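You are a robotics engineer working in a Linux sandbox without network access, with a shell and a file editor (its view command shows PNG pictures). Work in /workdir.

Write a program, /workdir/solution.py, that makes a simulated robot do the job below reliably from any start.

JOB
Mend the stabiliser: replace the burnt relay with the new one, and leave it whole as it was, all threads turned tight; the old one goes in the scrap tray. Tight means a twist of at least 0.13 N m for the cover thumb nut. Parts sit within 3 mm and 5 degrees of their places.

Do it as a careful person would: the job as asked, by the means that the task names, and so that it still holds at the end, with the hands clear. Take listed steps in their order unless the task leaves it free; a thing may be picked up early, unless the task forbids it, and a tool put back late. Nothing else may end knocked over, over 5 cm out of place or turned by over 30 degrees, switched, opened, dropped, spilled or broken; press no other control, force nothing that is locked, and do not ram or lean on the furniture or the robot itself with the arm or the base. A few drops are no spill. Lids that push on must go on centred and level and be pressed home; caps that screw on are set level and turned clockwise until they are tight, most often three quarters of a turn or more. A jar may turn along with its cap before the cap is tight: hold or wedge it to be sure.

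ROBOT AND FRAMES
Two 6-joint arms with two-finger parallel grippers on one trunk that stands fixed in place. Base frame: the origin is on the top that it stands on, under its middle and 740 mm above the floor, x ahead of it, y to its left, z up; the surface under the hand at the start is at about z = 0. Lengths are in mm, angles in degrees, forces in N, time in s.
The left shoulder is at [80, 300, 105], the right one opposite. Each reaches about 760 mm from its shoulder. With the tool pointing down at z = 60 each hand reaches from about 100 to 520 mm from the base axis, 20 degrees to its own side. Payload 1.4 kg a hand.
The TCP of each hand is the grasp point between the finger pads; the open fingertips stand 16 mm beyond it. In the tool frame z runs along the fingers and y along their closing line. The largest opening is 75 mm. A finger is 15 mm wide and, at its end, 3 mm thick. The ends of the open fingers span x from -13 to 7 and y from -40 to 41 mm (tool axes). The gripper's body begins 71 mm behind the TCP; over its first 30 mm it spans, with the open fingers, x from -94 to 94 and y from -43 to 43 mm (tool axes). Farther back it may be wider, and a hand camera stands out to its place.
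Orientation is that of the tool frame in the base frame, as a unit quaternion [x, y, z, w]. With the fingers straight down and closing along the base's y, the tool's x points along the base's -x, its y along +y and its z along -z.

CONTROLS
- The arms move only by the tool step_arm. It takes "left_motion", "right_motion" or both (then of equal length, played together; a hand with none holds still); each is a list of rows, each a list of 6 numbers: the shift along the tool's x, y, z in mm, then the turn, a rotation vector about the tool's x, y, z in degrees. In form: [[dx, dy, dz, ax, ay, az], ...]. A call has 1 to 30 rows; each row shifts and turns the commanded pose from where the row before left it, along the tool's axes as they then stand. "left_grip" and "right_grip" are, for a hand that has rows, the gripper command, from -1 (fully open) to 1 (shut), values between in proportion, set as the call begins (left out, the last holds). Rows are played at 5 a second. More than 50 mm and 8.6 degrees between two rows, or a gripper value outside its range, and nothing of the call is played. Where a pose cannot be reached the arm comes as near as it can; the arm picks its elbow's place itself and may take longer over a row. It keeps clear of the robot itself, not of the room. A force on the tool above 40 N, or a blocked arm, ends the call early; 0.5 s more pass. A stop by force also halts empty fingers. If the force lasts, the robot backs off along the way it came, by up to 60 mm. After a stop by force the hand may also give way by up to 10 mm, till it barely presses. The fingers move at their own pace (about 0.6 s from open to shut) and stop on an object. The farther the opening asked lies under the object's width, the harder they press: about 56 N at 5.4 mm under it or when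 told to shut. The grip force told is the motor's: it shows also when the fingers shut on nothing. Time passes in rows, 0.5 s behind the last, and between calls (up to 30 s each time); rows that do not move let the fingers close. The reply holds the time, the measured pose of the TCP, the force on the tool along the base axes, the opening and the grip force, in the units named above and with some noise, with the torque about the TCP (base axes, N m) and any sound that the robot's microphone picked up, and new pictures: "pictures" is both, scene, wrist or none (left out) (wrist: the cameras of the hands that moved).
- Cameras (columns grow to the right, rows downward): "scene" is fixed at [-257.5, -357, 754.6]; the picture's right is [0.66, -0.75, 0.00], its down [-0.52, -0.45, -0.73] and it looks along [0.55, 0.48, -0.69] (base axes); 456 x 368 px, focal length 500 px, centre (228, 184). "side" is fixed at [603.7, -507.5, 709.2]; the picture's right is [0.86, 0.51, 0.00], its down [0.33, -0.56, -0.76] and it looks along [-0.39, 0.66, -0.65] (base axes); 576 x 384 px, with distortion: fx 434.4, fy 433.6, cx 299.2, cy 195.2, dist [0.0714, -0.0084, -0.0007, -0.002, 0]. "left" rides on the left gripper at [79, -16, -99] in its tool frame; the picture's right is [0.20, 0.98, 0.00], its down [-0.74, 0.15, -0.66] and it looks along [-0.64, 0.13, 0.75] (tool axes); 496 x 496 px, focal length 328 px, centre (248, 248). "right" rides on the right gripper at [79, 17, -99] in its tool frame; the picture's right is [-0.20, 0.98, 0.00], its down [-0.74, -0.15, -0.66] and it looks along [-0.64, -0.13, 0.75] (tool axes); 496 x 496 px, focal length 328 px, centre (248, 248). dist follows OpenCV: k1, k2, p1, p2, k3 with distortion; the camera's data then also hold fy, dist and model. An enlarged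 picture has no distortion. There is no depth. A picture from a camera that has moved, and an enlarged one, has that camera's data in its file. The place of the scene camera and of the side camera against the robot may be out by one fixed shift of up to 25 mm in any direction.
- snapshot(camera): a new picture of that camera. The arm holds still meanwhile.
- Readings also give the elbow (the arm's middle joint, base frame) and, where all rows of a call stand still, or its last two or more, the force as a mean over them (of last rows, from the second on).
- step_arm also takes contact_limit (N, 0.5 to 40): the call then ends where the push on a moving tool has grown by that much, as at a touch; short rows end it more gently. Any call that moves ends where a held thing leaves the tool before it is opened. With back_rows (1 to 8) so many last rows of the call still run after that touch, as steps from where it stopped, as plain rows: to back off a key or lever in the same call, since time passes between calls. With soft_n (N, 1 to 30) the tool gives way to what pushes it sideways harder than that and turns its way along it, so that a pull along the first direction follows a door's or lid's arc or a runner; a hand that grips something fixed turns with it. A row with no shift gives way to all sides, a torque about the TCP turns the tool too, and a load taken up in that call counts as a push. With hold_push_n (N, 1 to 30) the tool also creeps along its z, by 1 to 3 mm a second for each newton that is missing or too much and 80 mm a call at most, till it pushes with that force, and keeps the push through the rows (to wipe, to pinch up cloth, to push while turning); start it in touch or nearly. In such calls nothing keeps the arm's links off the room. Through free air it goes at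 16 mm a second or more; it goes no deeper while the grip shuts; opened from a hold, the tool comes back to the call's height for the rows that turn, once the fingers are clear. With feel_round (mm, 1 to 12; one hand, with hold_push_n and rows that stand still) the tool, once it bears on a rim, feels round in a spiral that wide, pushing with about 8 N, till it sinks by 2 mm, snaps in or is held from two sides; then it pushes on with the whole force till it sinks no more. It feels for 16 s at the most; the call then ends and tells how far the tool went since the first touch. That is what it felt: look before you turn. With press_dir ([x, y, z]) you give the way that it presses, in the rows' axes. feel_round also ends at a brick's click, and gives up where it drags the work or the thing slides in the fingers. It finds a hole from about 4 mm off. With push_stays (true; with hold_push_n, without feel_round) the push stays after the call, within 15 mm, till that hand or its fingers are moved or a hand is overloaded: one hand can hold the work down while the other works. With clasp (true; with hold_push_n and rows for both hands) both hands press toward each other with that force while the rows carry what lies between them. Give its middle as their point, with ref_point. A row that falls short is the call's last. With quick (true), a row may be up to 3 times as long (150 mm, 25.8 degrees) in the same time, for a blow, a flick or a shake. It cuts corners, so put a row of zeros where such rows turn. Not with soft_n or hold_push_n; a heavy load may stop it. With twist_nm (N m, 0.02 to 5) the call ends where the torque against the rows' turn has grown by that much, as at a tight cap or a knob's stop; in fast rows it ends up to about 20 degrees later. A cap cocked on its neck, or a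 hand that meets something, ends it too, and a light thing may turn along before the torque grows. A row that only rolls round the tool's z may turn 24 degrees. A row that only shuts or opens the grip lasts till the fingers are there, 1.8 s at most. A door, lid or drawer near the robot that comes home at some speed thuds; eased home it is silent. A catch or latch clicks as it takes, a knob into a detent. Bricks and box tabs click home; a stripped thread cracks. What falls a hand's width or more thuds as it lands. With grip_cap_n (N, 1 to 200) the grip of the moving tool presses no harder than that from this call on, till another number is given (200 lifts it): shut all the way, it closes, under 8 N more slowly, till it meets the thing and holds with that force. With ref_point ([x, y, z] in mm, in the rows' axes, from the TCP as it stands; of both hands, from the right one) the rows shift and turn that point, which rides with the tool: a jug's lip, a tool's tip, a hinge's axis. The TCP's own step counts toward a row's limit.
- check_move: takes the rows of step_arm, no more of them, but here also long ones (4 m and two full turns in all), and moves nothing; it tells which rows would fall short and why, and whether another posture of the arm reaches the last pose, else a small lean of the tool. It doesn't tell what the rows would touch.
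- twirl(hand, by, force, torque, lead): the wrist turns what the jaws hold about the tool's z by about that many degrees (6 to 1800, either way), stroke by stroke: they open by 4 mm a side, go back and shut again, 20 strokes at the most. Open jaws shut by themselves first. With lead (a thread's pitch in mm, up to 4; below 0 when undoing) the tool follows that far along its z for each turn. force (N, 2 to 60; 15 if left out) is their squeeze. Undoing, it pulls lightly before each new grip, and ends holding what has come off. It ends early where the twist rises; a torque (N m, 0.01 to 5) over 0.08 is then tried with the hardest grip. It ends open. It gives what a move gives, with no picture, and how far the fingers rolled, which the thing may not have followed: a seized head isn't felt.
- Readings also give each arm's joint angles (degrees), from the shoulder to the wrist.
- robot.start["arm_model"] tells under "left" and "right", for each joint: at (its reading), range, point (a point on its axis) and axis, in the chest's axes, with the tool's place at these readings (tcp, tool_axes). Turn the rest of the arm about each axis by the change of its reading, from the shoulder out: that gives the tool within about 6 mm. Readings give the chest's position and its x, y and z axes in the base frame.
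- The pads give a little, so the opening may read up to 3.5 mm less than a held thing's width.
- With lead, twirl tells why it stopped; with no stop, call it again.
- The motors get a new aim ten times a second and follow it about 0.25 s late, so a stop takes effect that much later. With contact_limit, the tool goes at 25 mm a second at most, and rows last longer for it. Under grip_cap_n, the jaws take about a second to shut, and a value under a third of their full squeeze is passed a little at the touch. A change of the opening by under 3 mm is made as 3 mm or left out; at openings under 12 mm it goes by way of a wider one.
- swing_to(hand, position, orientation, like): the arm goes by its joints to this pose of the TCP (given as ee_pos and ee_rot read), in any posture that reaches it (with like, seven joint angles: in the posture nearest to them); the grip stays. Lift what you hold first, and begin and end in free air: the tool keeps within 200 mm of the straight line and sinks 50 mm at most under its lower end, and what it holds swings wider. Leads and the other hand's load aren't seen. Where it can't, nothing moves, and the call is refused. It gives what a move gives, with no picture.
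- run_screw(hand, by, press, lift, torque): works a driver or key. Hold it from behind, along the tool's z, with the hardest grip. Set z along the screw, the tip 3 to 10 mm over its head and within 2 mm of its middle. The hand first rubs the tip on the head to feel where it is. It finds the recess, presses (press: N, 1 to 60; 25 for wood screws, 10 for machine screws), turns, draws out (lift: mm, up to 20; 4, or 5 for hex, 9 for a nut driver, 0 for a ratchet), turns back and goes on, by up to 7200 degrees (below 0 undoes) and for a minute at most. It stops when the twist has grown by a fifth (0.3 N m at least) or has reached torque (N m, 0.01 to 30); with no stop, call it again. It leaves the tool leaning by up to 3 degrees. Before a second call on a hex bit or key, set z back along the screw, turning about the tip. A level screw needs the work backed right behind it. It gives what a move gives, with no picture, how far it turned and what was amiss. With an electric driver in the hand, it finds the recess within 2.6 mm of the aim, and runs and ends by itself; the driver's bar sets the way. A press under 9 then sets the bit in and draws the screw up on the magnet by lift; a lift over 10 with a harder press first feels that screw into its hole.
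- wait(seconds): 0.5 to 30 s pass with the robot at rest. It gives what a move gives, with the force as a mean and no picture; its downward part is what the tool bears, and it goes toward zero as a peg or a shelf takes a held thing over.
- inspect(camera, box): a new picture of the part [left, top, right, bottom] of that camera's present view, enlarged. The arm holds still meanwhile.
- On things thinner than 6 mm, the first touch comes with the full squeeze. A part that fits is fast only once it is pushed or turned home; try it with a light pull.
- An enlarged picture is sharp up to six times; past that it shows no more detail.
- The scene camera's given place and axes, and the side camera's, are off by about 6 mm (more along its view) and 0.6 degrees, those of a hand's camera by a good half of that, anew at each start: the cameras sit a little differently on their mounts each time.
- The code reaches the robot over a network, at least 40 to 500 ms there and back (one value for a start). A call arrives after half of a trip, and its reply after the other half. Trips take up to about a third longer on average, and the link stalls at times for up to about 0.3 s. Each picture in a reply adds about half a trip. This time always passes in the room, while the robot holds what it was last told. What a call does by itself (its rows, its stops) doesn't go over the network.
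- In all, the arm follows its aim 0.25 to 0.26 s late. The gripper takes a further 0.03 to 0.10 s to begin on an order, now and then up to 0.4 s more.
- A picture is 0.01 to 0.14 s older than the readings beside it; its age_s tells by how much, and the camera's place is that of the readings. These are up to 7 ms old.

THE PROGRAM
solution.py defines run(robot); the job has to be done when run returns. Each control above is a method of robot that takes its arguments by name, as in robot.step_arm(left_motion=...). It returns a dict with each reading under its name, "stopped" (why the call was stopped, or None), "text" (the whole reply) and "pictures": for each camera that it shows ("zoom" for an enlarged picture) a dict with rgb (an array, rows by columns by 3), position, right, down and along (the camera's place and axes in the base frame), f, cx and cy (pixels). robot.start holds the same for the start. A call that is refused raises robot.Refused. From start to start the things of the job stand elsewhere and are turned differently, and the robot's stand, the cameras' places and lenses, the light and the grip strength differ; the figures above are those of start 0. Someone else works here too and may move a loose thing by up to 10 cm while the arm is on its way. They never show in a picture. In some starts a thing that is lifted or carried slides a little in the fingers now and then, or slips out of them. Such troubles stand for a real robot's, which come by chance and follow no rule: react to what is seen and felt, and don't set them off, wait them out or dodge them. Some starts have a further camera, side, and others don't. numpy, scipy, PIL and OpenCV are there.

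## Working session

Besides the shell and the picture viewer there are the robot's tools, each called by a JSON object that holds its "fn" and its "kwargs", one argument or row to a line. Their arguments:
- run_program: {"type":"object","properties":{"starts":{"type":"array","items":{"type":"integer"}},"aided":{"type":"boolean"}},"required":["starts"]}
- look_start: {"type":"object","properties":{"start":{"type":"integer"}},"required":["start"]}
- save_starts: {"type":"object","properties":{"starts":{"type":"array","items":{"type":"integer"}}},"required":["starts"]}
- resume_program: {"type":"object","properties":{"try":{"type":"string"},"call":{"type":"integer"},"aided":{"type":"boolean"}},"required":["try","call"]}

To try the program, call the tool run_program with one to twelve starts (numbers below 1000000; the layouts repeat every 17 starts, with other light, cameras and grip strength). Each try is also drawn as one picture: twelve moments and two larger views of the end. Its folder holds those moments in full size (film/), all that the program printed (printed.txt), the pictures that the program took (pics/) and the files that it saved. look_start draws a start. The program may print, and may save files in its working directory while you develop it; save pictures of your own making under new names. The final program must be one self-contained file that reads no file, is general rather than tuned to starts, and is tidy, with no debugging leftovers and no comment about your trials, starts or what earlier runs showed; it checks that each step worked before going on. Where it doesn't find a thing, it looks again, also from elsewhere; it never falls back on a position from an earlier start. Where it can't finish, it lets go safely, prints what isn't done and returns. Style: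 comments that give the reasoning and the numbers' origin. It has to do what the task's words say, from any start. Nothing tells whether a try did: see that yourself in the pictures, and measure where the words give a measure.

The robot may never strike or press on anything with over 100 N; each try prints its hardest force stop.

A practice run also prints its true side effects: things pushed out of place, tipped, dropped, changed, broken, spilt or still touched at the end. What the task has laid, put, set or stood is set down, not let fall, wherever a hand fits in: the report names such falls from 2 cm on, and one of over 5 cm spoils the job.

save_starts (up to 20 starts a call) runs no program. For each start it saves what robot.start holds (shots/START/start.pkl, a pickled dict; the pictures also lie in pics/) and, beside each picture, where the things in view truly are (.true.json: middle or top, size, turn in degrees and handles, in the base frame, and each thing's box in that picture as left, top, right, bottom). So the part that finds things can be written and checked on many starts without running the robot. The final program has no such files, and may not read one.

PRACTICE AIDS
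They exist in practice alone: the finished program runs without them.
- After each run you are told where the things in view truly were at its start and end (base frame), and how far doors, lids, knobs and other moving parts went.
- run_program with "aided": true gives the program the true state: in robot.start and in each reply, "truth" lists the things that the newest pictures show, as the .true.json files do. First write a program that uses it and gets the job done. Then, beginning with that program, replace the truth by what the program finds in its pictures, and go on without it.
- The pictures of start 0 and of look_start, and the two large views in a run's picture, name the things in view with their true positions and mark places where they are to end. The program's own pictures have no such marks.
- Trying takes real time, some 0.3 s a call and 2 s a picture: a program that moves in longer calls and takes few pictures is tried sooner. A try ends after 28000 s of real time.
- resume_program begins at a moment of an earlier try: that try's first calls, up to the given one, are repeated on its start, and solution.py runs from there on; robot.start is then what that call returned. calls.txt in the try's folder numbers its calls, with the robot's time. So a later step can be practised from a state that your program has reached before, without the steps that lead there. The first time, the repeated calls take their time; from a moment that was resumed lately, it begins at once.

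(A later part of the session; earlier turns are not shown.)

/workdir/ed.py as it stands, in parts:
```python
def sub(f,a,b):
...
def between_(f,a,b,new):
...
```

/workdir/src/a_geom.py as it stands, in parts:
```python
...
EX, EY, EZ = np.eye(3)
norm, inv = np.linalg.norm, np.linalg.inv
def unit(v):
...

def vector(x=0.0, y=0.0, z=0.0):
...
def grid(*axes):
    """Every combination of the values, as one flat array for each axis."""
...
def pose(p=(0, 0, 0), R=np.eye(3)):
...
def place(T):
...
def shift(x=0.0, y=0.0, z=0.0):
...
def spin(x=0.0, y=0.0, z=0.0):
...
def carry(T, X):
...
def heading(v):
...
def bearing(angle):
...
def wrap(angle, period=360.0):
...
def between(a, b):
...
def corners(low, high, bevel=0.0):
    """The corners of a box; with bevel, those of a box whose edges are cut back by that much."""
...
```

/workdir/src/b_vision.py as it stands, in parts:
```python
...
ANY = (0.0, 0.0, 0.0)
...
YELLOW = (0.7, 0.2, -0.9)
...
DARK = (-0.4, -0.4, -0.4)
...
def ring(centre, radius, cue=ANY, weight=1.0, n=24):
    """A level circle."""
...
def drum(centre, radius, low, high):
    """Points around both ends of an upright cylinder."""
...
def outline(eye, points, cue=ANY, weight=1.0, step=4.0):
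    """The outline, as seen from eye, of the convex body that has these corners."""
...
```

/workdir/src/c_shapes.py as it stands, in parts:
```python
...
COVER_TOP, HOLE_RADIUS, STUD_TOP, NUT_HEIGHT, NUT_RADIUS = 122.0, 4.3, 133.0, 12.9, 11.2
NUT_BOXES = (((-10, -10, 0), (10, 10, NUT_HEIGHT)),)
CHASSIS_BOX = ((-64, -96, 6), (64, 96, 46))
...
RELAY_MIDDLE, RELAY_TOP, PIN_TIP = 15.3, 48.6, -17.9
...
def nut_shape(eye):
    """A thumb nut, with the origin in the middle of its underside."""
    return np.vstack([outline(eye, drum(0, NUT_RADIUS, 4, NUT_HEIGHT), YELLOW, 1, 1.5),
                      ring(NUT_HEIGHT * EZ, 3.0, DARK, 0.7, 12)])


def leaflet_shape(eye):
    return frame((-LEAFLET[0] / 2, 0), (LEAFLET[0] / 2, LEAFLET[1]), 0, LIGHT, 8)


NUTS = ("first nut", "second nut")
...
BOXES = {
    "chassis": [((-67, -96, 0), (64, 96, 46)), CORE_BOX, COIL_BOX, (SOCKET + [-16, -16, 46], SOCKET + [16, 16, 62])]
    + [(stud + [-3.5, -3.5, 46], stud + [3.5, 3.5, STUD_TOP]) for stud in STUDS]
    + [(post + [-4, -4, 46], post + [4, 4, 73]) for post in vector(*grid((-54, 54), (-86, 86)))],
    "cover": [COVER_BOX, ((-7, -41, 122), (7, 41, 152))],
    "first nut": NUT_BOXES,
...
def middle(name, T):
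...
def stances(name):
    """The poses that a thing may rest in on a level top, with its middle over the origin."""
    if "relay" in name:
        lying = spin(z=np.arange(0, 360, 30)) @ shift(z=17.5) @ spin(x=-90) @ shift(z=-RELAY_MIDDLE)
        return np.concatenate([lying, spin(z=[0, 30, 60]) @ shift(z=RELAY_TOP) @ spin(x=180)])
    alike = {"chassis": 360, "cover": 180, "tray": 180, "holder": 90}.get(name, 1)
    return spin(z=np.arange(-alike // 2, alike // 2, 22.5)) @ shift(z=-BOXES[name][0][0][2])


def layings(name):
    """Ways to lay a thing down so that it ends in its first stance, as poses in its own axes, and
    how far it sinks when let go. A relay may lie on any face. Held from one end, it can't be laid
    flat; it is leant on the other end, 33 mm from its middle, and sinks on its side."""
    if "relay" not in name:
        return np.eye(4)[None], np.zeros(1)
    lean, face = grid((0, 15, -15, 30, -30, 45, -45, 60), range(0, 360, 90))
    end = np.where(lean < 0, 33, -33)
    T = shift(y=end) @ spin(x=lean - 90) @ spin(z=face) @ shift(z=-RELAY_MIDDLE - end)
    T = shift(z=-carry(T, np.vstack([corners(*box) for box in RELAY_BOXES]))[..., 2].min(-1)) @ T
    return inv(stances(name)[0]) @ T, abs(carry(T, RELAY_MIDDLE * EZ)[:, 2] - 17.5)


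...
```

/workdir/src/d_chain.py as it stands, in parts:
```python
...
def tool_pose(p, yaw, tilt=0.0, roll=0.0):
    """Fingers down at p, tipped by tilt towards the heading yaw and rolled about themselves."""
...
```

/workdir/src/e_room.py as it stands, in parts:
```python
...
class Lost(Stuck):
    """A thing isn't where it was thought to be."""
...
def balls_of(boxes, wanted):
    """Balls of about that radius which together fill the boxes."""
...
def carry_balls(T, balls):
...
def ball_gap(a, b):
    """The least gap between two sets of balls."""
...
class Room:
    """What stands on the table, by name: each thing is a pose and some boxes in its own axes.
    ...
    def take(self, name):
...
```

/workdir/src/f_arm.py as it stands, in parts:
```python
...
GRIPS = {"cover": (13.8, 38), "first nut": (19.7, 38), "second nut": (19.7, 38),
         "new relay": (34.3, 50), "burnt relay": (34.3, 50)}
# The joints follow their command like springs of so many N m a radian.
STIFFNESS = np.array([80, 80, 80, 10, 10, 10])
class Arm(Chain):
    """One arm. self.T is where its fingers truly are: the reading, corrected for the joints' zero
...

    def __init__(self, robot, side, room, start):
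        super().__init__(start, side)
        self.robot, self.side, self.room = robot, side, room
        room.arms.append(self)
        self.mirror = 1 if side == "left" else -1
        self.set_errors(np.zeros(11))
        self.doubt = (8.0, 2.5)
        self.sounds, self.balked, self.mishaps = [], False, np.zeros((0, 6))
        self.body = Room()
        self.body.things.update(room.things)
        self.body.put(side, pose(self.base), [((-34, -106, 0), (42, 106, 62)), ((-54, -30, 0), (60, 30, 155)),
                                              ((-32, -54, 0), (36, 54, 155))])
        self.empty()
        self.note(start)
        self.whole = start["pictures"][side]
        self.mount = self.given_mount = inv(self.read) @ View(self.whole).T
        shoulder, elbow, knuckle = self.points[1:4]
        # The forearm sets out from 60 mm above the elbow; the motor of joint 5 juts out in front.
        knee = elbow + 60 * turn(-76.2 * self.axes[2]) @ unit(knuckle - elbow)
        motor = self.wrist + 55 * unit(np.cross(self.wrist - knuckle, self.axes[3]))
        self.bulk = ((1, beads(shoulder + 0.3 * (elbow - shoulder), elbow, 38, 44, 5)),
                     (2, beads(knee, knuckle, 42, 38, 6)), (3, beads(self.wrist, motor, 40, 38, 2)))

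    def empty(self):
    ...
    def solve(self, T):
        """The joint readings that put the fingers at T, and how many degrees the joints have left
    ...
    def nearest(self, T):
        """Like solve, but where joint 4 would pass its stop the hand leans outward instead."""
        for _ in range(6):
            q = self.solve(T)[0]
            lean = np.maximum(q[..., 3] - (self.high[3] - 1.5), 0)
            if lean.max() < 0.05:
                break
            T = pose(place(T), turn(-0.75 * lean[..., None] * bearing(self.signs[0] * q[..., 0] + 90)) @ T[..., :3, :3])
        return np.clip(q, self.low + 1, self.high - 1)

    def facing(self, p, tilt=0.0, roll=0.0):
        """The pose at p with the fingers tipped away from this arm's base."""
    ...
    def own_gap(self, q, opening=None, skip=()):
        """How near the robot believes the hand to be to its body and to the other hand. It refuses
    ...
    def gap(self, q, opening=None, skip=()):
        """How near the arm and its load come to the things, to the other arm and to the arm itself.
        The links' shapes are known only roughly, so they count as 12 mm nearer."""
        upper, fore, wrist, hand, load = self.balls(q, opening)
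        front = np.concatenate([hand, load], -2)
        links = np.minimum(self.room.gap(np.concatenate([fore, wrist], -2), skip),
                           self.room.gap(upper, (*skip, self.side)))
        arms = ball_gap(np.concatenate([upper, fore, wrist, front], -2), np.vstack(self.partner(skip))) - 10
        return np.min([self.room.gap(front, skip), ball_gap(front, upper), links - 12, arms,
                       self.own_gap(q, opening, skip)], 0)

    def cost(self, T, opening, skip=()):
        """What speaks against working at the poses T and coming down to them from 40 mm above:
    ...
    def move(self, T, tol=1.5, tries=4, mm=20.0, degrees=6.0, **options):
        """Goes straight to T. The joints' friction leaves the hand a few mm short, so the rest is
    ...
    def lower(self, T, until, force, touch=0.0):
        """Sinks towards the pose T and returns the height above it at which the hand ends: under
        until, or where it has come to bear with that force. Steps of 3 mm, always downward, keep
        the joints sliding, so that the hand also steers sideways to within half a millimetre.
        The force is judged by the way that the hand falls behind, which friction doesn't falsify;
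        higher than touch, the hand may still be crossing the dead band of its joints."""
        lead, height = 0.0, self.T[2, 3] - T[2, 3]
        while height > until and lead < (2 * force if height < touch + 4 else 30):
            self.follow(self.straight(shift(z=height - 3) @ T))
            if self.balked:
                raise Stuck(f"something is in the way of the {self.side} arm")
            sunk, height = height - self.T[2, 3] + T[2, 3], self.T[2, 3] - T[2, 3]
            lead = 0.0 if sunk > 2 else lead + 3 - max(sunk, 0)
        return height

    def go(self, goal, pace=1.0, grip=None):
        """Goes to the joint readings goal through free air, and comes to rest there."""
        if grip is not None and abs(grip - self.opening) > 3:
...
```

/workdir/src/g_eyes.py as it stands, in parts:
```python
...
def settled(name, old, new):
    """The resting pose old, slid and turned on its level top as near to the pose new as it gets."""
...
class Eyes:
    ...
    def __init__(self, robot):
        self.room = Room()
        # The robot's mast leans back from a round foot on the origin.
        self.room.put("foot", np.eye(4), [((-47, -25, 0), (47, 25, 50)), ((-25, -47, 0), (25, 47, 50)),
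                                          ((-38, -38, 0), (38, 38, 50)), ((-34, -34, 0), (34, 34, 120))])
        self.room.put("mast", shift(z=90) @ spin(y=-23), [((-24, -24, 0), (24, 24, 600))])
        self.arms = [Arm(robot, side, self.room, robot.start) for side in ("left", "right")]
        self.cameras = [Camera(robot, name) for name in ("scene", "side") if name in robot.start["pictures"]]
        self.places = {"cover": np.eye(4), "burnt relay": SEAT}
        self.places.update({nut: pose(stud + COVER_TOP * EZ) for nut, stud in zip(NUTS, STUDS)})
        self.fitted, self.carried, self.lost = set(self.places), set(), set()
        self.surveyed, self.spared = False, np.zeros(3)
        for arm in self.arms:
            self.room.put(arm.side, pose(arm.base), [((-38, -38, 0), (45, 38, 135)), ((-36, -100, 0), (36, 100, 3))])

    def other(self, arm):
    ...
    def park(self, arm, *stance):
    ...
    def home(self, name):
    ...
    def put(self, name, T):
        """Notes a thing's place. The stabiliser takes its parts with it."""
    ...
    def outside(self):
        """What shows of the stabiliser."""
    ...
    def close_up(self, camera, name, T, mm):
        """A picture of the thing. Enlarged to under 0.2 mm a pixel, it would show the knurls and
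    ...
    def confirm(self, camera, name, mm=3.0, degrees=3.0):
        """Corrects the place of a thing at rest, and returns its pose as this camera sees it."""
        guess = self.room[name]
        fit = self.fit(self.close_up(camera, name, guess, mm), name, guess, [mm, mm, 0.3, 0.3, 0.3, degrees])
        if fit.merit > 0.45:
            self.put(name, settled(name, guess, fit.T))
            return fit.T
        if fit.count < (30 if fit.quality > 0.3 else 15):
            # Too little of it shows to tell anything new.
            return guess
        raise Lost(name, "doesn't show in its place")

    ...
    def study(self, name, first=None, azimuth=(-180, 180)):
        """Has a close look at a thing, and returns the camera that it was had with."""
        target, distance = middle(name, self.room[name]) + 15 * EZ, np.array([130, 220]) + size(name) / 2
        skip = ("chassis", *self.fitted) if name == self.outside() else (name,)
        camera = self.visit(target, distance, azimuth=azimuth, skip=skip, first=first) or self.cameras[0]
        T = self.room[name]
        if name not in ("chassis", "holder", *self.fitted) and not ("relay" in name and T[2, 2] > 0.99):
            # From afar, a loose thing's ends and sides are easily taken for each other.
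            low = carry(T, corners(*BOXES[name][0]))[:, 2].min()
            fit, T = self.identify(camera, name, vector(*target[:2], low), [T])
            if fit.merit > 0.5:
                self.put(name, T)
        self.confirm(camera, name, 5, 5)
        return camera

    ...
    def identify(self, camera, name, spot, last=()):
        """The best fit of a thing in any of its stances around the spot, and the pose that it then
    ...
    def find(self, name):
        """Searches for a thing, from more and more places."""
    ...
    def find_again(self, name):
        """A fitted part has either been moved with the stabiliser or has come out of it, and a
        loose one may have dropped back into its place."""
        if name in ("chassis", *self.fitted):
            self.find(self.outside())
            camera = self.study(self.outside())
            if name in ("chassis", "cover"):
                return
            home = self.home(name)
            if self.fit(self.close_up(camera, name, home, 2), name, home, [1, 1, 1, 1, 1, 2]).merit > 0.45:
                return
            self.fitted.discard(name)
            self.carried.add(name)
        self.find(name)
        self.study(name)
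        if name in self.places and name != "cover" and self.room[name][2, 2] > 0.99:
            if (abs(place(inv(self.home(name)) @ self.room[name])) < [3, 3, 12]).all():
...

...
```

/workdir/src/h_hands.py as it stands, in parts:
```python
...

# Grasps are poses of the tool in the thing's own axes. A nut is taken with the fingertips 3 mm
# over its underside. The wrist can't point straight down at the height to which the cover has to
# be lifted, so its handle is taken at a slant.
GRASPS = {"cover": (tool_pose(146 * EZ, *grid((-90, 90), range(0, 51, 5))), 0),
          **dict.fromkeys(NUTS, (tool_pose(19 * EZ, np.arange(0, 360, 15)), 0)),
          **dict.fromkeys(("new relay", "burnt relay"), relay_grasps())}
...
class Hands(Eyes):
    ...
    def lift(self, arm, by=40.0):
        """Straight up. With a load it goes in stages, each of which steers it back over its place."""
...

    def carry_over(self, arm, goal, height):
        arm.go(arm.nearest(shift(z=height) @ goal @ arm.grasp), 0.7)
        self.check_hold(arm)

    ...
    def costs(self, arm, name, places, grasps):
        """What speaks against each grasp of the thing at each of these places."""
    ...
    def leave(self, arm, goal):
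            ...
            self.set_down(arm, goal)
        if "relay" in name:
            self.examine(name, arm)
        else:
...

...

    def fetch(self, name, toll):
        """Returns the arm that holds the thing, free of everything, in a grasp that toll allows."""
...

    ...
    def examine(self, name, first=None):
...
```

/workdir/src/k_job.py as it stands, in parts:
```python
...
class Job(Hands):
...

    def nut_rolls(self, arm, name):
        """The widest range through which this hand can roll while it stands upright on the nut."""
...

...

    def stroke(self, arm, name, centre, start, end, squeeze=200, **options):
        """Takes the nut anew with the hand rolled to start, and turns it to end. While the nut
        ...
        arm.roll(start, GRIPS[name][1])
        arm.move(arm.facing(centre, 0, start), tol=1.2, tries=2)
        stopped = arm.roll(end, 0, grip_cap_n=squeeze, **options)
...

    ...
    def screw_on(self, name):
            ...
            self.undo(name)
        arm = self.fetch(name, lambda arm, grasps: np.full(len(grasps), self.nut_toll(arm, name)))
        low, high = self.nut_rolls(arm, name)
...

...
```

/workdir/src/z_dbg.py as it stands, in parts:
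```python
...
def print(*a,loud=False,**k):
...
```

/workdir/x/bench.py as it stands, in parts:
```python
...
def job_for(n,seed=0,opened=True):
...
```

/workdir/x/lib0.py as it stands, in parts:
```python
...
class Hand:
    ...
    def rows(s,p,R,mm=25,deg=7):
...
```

```bash
cd /workdir; cp -r src old/src_042; python3 - <<'E'
exec(open('/workdir/ed.py').read())
# 1 bases
between_('f_arm.py','        self.body = Room()','        self.empty()','''        self.body = body
        body.put(side, pose(self.base), BASE_BOXES)
''')
sub('f_arm.py','def __init__(self, robot, side, room, start):\n        super().__init__(start, side)','def __init__(self, robot, side, room, body):\n        start = robot.start\n        super().__init__(start, side)')
sub('f_arm.py','''# The joints follow''','''# An arm's base is solid up to 62 mm over the whole of its thin plate.
BASE_BOXES = ((-34, -106, 0), (42, 106, 62)), ((-54, -30, 0), (60, 30, 155)), ((-32, -54, 0), (36, 54, 155))
# The joints follow''')
sub('f_arm.py','''        return np.min([self.room.gap(front, skip), ball_gap(front, upper), links - 12, arms,
                       self.own_gap(q, opening, skip)], 0)''','''        return np.min([self.room.gap(front, skip), self.body.gap(front), ball_gap(front, upper), links - 12, arms,
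                       self.own_gap(q, opening, skip)], 0)''')
sub('g_eyes.py','''        self.arms = [Arm(robot, side, self.room, robot.start) for side in ("left", "right")]''','''        body = Room()
        body.things.update(self.room.things)
        self.arms = [Arm(robot, side, self.room, body) for side in ("left", "right")]''')
sub('f_arm.py','self.body.gap(front), ball','self.body.gap(front, ("table",)), ball')
# 3 confirm
sub('g_eyes.py','''        if fit.merit > 0.45:
            self.put(name, settled(name, guess, fit.T))''','''        # A thing that has slid along one of its sides still fits by half, so such a fit is believed
        # only once the thing has been looked for all over.
        if fit.merit > (0.45 if name in self.sought else 0.58):
            self.put(name, settled(name, guess, fit.T))''')
sub('g_eyes.py','self.fitted, self.carried, self.lost = set(self.places), set(), set()','self.fitted, self.carried, self.lost, self.sought = set(self.places), set(), set(), set()')
sub('g_eyes.py','''        if name in ("chassis", *self.fitted):
            self.find(self.outside())''','''        self.sought.add(name)
        if name in ("chassis", *self.fitted):
            self.find(self.outside())''')
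between_('g_eyes.py','            low = carry(T, corners','        self.confirm(camera, name, 5, 5)','''            low = max(carry(T, corners(*BOXES[name][0]))[:, 2].min(), 0)
            old = self.fit(self.close_up(camera, name, T, 5), name, T, [5, 5, 0.5, 0.5, 0.5, 5])
            fit, T = self.identify(camera, name, vector(*target[:2], low), [T])
            if fit.merit > 0.5 and (fit.evidence > old.evidence or old.merit < 0.7):
                self.put(name, T)
''')
# 4
sub('h_hands.py','''    def carry_over(self, arm, goal, height):
''','''    def carry_over(self, arm, goal, height):
        self.park(self.other(arm))
''')
# 5
sub('f_arm.py','''            lead = 0.0 if sunk > 2 else lead + 3 - max(sunk, 0)
''','''            lead = 0.0 if sunk > 2 else lead + 3 - max(sunk, 0)
        if lead > 6:
            # Or the hand would leap down when the jaws open.
            self.lean((lead - 4) * EZ)
''')
# 6
between_('k_job.py','    def nut_rolls(','    def stroke(','''    def on_nut(self, arm, centre, roll):
        """The hand's pose on a nut. Far out, it leans a little so that joint 4 stays off its stop
        through a whole stroke; the joint gains 4 degrees from 3 of lean."""
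        most = arm.solve(arm.facing(centre, 0, np.arange(-120, 121, 20)))[0][:, 3].max()
        return arm.facing(centre, 0.75 * max(most + 1.5 - arm.high[3], 0), roll)

    def nut_rolls(self, arm, name):
        """The widest range through which this hand can roll on the nut."""
        rolls = np.arange(-116, 117, 4.0)
        T = self.on_nut(arm, place(self.home(name)) + 20 * EZ, rolls)
        q, slack = arm.solve(T)
        free = (arm.gap(q, GRIPS[name][1], ("cover", "chassis", *NUTS, "arms")) > 8) & (slack > 0)
        runs, n = ndimage.label(free & (between(T[:, :3, 2], -EZ) < 6) & (abs(q[:, 5]) < arm.high[5] - 5))
        best = max((rolls[runs == k + 1] for k in range(n)), key=len, default=[0])
        return best[0], best[-1]

    def nut_toll(self, arm, name):
        """What speaks against turning the nut with this hand: short strokes and a lean."""
        (low, high), centre = self.nut_rolls(arm, name), place(self.home(name)) + 20 * EZ
        lean = between(self.on_nut(arm, centre, 0)[:3, 2], -EZ)
        return (224 - high + low) / 40 + norm(centre - arm.base) / 200 + 2 * lean if high - low > 60 else np.inf

''')
sub('k_job.py','arm.move(arm.facing(centre, 0, start), tol=1.2, tries=2)','arm.move(self.on_nut(arm, centre, start), tol=1.2, tries=2)')
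sub('k_job.py','''        arm = self.fetch(name, lambda arm, grasps: np.full(len(grasps), self.nut_toll(arm, name)))''','''        straight = norm(place(GRASPS[name][0]) - 19 * EZ, axis=1) < 0.5
        arm = self.fetch(name, lambda arm, _: np.where(straight, self.nut_toll(arm, name), np.inf))''')
# 7 nut
sub('c_shapes.py','NUT_BOXES = (((-10, -10, 0), (10, 10, NUT_HEIGHT)),)','NUT_BOXES = (((-NUT_RADIUS, -NUT_RADIUS, 0), (NUT_RADIUS, NUT_RADIUS, NUT_HEIGHT)),)\n# A thumb nut is a knurled rim on a narrower collar.\nNUT_RIM, NUT_COLLAR = drum(0, NUT_RADIUS, 4, NUT_HEIGHT), drum(0, 7, 0, 4)')
between_('c_shapes.py','    return np.vstack([outline(eye, drum(0, NUT_RADIUS','\n\ndef leaflet_shape','''    rows, up = [outline(eye, NUT_RIM, YELLOW, 1, 1.5)], unit(eye - NUT_HEIGHT / 2 * EZ)[2]
    if abs(up) > 0.2:
        rows.append(ring(NUT_HEIGHT * EZ * (up > 0), 3.0, DARK, 0.7, 12))
    if up < 0.3:
        collar = outline(eye, NUT_COLLAR, ANY, 1, 1.5)
        rows.append(collar[collar[:, 2] < 2])
    return np.vstack(rows)
''')
sub('c_shapes.py','''    alike = {"chassis": 360, "cover": 180, "tray": 180, "holder": 90}.get(name, 1)
''','''    if name in NUTS:
        on_rim = spin(z=np.arange(0, 360, 30)) @ shift(z=NUT_RADIUS) @ spin(y=90) @ shift(z=-NUT_HEIGHT / 2)
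        return np.concatenate([[np.eye(4), shift(z=NUT_HEIGHT) @ spin(y=180)], on_rim])
    alike = {"chassis": 360, "cover": 180, "tray": 180, "holder": 90}[name]
''')
sub('c_shapes.py','''    if "relay" not in name:
        return np.eye(4)[None], np.zeros(1)
''','''    if name in NUTS:
        return nut_layings()
    if "relay" not in name:
        return np.eye(4)[None], np.zeros(1)
''')
sub('c_shapes.py','''def layings(name):''','''def nut_layings():
    """A nut that leans by up to 30 degrees drops upright. Near the table a hand can turn it by
    only 80 degrees, so one that lies on its head is first stood on its rim, which counts as a
    long fall."""
    lean, yaw = np.c_[grid((0, 15, -15, 30, -30), [0]), grid((90, 102), range(0, 360, 60))]
    T = spin(y=lean) @ spin(z=yaw)
    T = shift(z=-carry(T, np.vstack([NUT_RIM, NUT_COLLAR]))[..., 2].min(-1)) @ T
    return T, abs(lean) / 3


def layings(name):''')
sub('h_hands.py','''# Grasps are poses of the tool in the thing's own axes. A nut is taken with the fingertips 3 mm
# over its underside. The wrist can't point straight down at the height to which the cover has to
# be lifted, so its handle is taken at a slant.''','''def nut_grasps():
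    """A nut is taken across its rim, best with the fingertips 3 mm over its underside. One that has
    fallen over is taken at a slant, if need be by the very tips or their corners."""
    yaw, slant, kind = grid(range(0, 360, 30), range(-180, 180, 10), range(4))
    across, short, fee = np.array([(0, 10.5, 0), (0, 13.5, 1), (3, 15, 2), (-3, 15, 2)])[kind.astype(int)].T
    return tool_pose(8.5 * EZ, yaw, slant) @ shift(across, 0, -short), fee


# Grasps are poses of the tool in the thing's own axes. The wrist can't point straight down at the
# height to which the cover has to be lifted, so its handle is taken at a slant.''')
sub('h_hands.py','(tool_pose(19 * EZ, np.arange(0, 360, 15)), 0))','nut_grasps())')
sub('h_hands.py','''        if "relay" in name:
            self.examine(name, arm)''','''        if "relay" in name or goal[2, 2] < 0.99:
            self.examine(name, arm)''')
# 2 push
sub('h_hands.py','''    def fetch(self, name, toll):''','''    def hindrance(self, name, places):
        """What speaks against the best grasp of the thing at each of these places."""
        grasps, fees = GRASPS[name]
        return np.min([self.costs(arm, name, places, grasps) + fees for arm in self.arms], (0, 2))

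    def pushes(self, name):
        """Ways to push a lying relay over the table, by its top or its sides: their cost, the arm,
        the hand's pose with the fingertips 10 mm behind that face, and the relay's shift."""
        T = self.room[name]
        axis, side, balls = unit(T[:3, 2] * [1, 1, 0]), unit(np.cross(T[:3, 2], EZ)), balls_of(BOXES[name], 8)
        for back, half in (axis, RELAY_TOP / 2), (side, 17.5), (-side, 17.5):
            tip = middle(name, T) + (half + 10) * back - 5 * EZ
            tools = tool_pose(tip, *grid(range(0, 360, 30), range(0, 41, 10), range(-180, 180, 30))) @ shift(z=-16)
            # The fingertips' front or either side has to lie square to the face.
            tools = tools[abs(wrap(heading(tools[:, :3, 1]) - heading(back), 90)) < 12]
            starts = [arm.cost(tools, 0) for arm in self.arms]
            for way in bearing(heading(-back) + np.array([0, 12, -12])):
                for run in range(15, 121, 15):
                    end = pose(run * way) @ T
                    if self.room.gap(carry_balls(end, balls), (name, "table")) < -3:
                        break
                    there = self.hindrance(name, end[None])[0] + run / 100
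                    for arm, start in zip(self.arms, starts):
                        for k in np.argsort(start)[:min(4, np.isfinite(start).sum())]:
                            along = pose(np.outer(np.linspace(0, run + 5, 5), way)) @ tools[k]
                            yield there + start[k] + arm.cost(along, 0, (name,)).max(), arm, tools[k], run * way

    def push_free(self, name):
        """Where a relay lies too cramped to be taken well, shut fingers push it into the open."""
        T = self.room[name]
        now = self.hindrance(name, T[None])[0]
        if "relay" not in name or abs(T[2, 2]) > 0.1 or middle(name, T)[2] > 20 or now < 4:
            return
        cost, *plan = min(self.pushes(name), key=lambda plan: plan[0], default=(np.inf,))
        if cost >= now + 3:
            return
        arm, tool, way = plan
        self.park(self.other(arm))
        arm.go(arm.nearest(shift(z=40) @ tool), grip=0)
        tool = self.confirm(arm, name) @ inv(T) @ tool
        arm.move(shift(z=30) @ tool, tries=1)
        if arm.lower(tool, 1.5, 6) > 4:
            raise Lost(name, "was in the fingers' way")
        arm.move(pose(way + 5 * unit(way)) @ tool, tries=2, mm=8)
        self.put(name, pose(way) @ self.room[name])
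        arm.move(pose(way - 5 * unit(way)) @ tool, tries=1)
        self.lift(arm)
        self.study(name, arm)

    def fetch(self, name, toll):''')
sub('h_hands.py','''        for _ in range(6):
            arm, grasp, stop = self.next_move''','''        for _ in range(6):
            self.push_free(name)
            arm, grasp, stop = self.next_move''')
E
cat > x/c3.py <<'E'
exec(open('x/bench.py').read())
from multiprocessing import Pool
def one(n):
    j,t=job_for(n,n+1);j.fitted.discard('burnt relay');j.room.take('burnt relay');name='new relay'
    t0=time.time();now=j.hindrance(name,j.room[name][None])[0];o=f'L{n} now {now:.1f}'
    if now>3:
        c,a,tool,way=min(j.pushes(name),key=lambda p:p[0],default=(np.inf,0,0,0))
        if a:o+=f' push {c:.1f} {a.side} {way.round()} tip {carry(tool,16*EZ).round()} z{tool[:3,2].round(2)} x{tool[:3,0].round(2)} there {j.hindrance(name,(pose(way)@j.room[name])[None])[0]:.1f} own {a.own_gap(a.solve(tool)[0],0,("arms",)):.0f}'
    return o+f' ({time.time()-t0:.0f}s)'
for r in Pool(2).map(one,range(17)):print(r)
E
python3 -c "exec(open('x/c3.py').read())"; grep -n "holder" shots/16/pics/*scene*.true.json | head -2 | cut -c1-300
```

```text
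L0 now 0.5 (0s)
L1 now 0.6 (0s)
L2 now 0.5 (0s)
L3 now 0.5 (0s)
L4 now 0.5 (0s)
L5 now 0.5 (0s)
L6 now 7.7 push 3.7 left [-90.  -0.   0.] tip [73. 97. 13.] z[-0.3  -0.17 -0.94] x[-0.95  0.03  0.3 ] there 0.7 own 32 (4s)
L7 now 0.6 (0s)
L8 now 0.5 (0s)
L9 now 0.5 (0s)
L10 now 0.5 (0s)
L11 now 0.5 (0s)
L12 now 0.6 (0s)
L13 now 0.5 (0s)
L14 now 0.5 (0s)
L15 now 5.6 push 2.8 left [  4. -30.   0.] tip [142. 258.  13.] z[-0.64  0.   -0.77] x[ 0. -1. -0.] there 0.5 own 21 (3s)
L16 now inf push 11.1 left [30.  5.  0.] tip [ 51. 170.  13.] z[ 0.56  0.32 -0.77] x[ 0.82 -0.1   0.56] there 7.4 own 27 (1s)
1:{"time_s": 0.0, "things": [{"name": "stabiliser cover", "centre": [253.0, -90.0, 99.0], "size": [186.0, 122.0, 106.0], "yaw": -90.0, "tilt": 0, "foot_top_z": [46.0, 152.0], "handles": [[253.0, -90.0, 146.0]], "box": [183, 111, 282, 214]}, {"name": "new relay", "centre": [94.0, 168.0, 18.0], "size"
```

```bash
cd /workdir; cat > x/c4.py <<'E'
exec(open('x/bench.py').read())
for seed in (17,2,3):
    j,t=job_for(16,seed);j.fitted.discard('burnt relay');j.room.take('burnt relay');name='new relay'
    T=j.room[name];balls=balls_of(BOXES[name],8)
    for h in (0,12):
        print(h,[(run,round(float(j.room.gap(carry_balls(pose(run*bearing(h-2))@T,balls),(name,'table'))),1),round(j.hindrance(name,(pose(run*bearing(h-2))@T)[None])[0],1)) for run in range(0,121,15)])
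    P=sorted(j.pushes(name),key=lambda p:p[0])
    for a in j.arms:
        for c,_,tool,way in [p for p in P if p[1] is a][:2]:print(a.side,round(c,1),way.round(),tool[:3,2].round(2),tool[:3,0].round(2),a.solve(tool)[0].round(),a.cost(tool[None],0).round(1),a.own_gap(a.solve(tool)[0],0,('arms',)).round())
print(j.room['holder'][:2,3],heading(j.room['holder'][:3,0]),middle(name,T))
E
python3 -c "exec(open('x/c4.py').read())"
```

```text
0 [(0, -1.5, np.float64(inf)), (15, -2.8, np.float64(inf)), (30, -4.1, np.float64(7.0)), (45, -4.5, np.float64(4.9)), (60, -3.9, np.float64(2.5)), (75, -0.5, np.float64(0.5)), (90, 13.4, np.float64(0.5)), (105, 28.2, np.float64(0.5)), (120, 43.0, np.float64(0.5))]
12 [(0, -1.5, np.float64(inf)), (15, 0.3, np.float64(inf)), (30, 2.2, np.float64(7.4)), (45, 4.9, np.float64(4.9)), (60, 8.1, np.float64(2.5)), (75, 12.0, np.float64(0.5)), (90, 21.9, np.float64(0.5)), (105, 34.8, np.float64(0.5)), (120, 48.7, np.float64(0.5))]
left 11.1 [30.  5.  0.] [ 0.56  0.32 -0.77] [ 0.82 -0.1   0.56] [124.  14. 129.  75. 108. -51.] [0.9] 27.0
left 11.3 [44.  8.  0.] [ 0.56  0.32 -0.77] [ 0.82 -0.1   0.56] [124.  14. 129.  75. 108. -51.] [0.9] 27.0
right inf [15. -1.  0.] [ 0.    0.34 -0.94] [ 1. -0. -0.] [ 98.  30.  91.  37.  93. -85.] [8.4] 4.0
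right inf [15.  3.  0.] [ 0.    0.34 -0.94] [ 1. -0. -0.] [ 98.  30.  91.  37.  93. -85.] [8.4] 4.0
0 [(0, -1.5, np.float64(inf)), (15, -2.8, np.float64(inf)), (30, -4.1, np.float64(10.0)), (45, -4.5, np.float64(4.9)), (60, -3.9, np.float64(2.5)), (75, -0.5, np.float64(0.5)), (90, 13.4, np.float64(0.5)), (105, 28.2, np.float64(0.5)), (120, 43.0, np.float64(0.5))]
12 [(0, -1.5, np.float64(inf)), (15, 0.3, np.float64(inf)), (30, 2.2, np.float64(10.3)), (45, 4.9, np.float64(4.9)), (60, 8.1, np.float64(2.5)), (75, 12.0, np.float64(0.5)), (90, 21.9, np.float64(0.5)), (105, 34.8, np.float64(0.5)), (120, 48.7, np.float64(0.5))]
right 9.8 [74. 13.  0.] [ 0.    0.34 -0.94] [ 1. -0. -0.] [ 98.  28.  94.  37.  92. -84.] [1.7] 17.0
right 10.2 [103.  18.   0.] [ 0.    0.34 -0.94] [ 1. -0. -0.] [ 98.  28.  94.  37.  92. -84.] [1.7] 17.0
0 [(0, -1.5, np.float64(inf)), (15, -2.8, np.float64(inf)), (30, -4.1, np.float64(8.8)), (45, -4.5, np.float64(4.9)), (60, -3.9, np.float64(2.5)), (75, -0.5, np.float64(0.5)), (90, 13.4, np.float64(0.5)), (105, 28.2, np.float64(0.5)), (120, 43.0, np.float64(0.5))]
12 [(0, -1.5, np.float64(inf)), (15, 0.3, np.float64(inf)), (30, 2.2, np.float64(9.4)), (45, 4.9, np.float64(4.9)), (60, 8.1, np.float64(2.5)), (75, 12.0, np.float64(0.5)), (90, 21.9, np.float64(0.5)), (105, 34.8, np.float64(0.5)), (120, 48.7, np.float64(0.5))]
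left 10.9 [44.  8.  0.] [ 0.56  0.32 -0.77] [ 0.82 -0.1   0.56] [125.  16. 128.  74. 106. -48.] [0.9] 26.0
left 12.2 [30.  5.  0.] [ 0.56  0.32 -0.77] [ 0.82 -0.1   0.56] [125.  16. 128.  74. 106. -48.] [0.9] 26.0
right 5.8 [89. 16.  0.] [ 0.    0.34 -0.94] [ 1. -0. -0.] [ 96.  29.  94.  39.  92. -85.] [1.4] 26.0
right 6.0 [74. 13.  0.] [ 0.    0.34 -0.94] [ 1. -0. -0.] [ 96.  29.  94.  39.  92. -85.] [1.4] 26.0
[107. 120.] 3.0000000000000004 [ 85.01 168.31  17.5 ]
```

```bash
cd /workdir && ls && wc -l src/*.py && cat mk.sh sm.sh ed.py
```

```text
__pycache__
dev.py
ed.py
kin.py
mk.sh
mont.py
off.py
old
pics
runs
shots
sm.sh
solution.py
src
start0
v
viz.py
x
    94 src/a_geom.py
   267 src/b_vision.py
   214 src/c_shapes.py
    69 src/d_chain.py
   101 src/e_room.py
   454 src/f_arm.py
   356 src/g_eyes.py
   307 src/h_hands.py
   379 src/k_job.py
   138 src/z_dbg.py
  2379 total
#!/bin/bash
# mk.sh 'python settings' : debug build
cd /workdir; (cat src/[a-y]_*.py src/z_dbg.py; echo "$1") > solution.py; python3 -m py_compile solution.py
#!/bin/bash
# sm.sh run start : short log
grep -v '^   \[' runs/$1_start$2/log.txt | grep -v 'stroke\|lower\|bear\|File\|\^\^\|^    \|leaflet\|^  S ' | cut -c1-${3:-170}
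def sub(f,a,b):
    f='/workdir/src/'+f;s=open(f).read(); assert s.count(a)==1,(f,s.count(a),a); open(f,'w').write(s.replace(a,b))
def between_(f,a,b,new):
    f='/workdir/src/'+f;s=open(f).read(); i=s.index(a);j=s.index(b,i); open(f,'w').write(s[:i]+new+s[j:])
```

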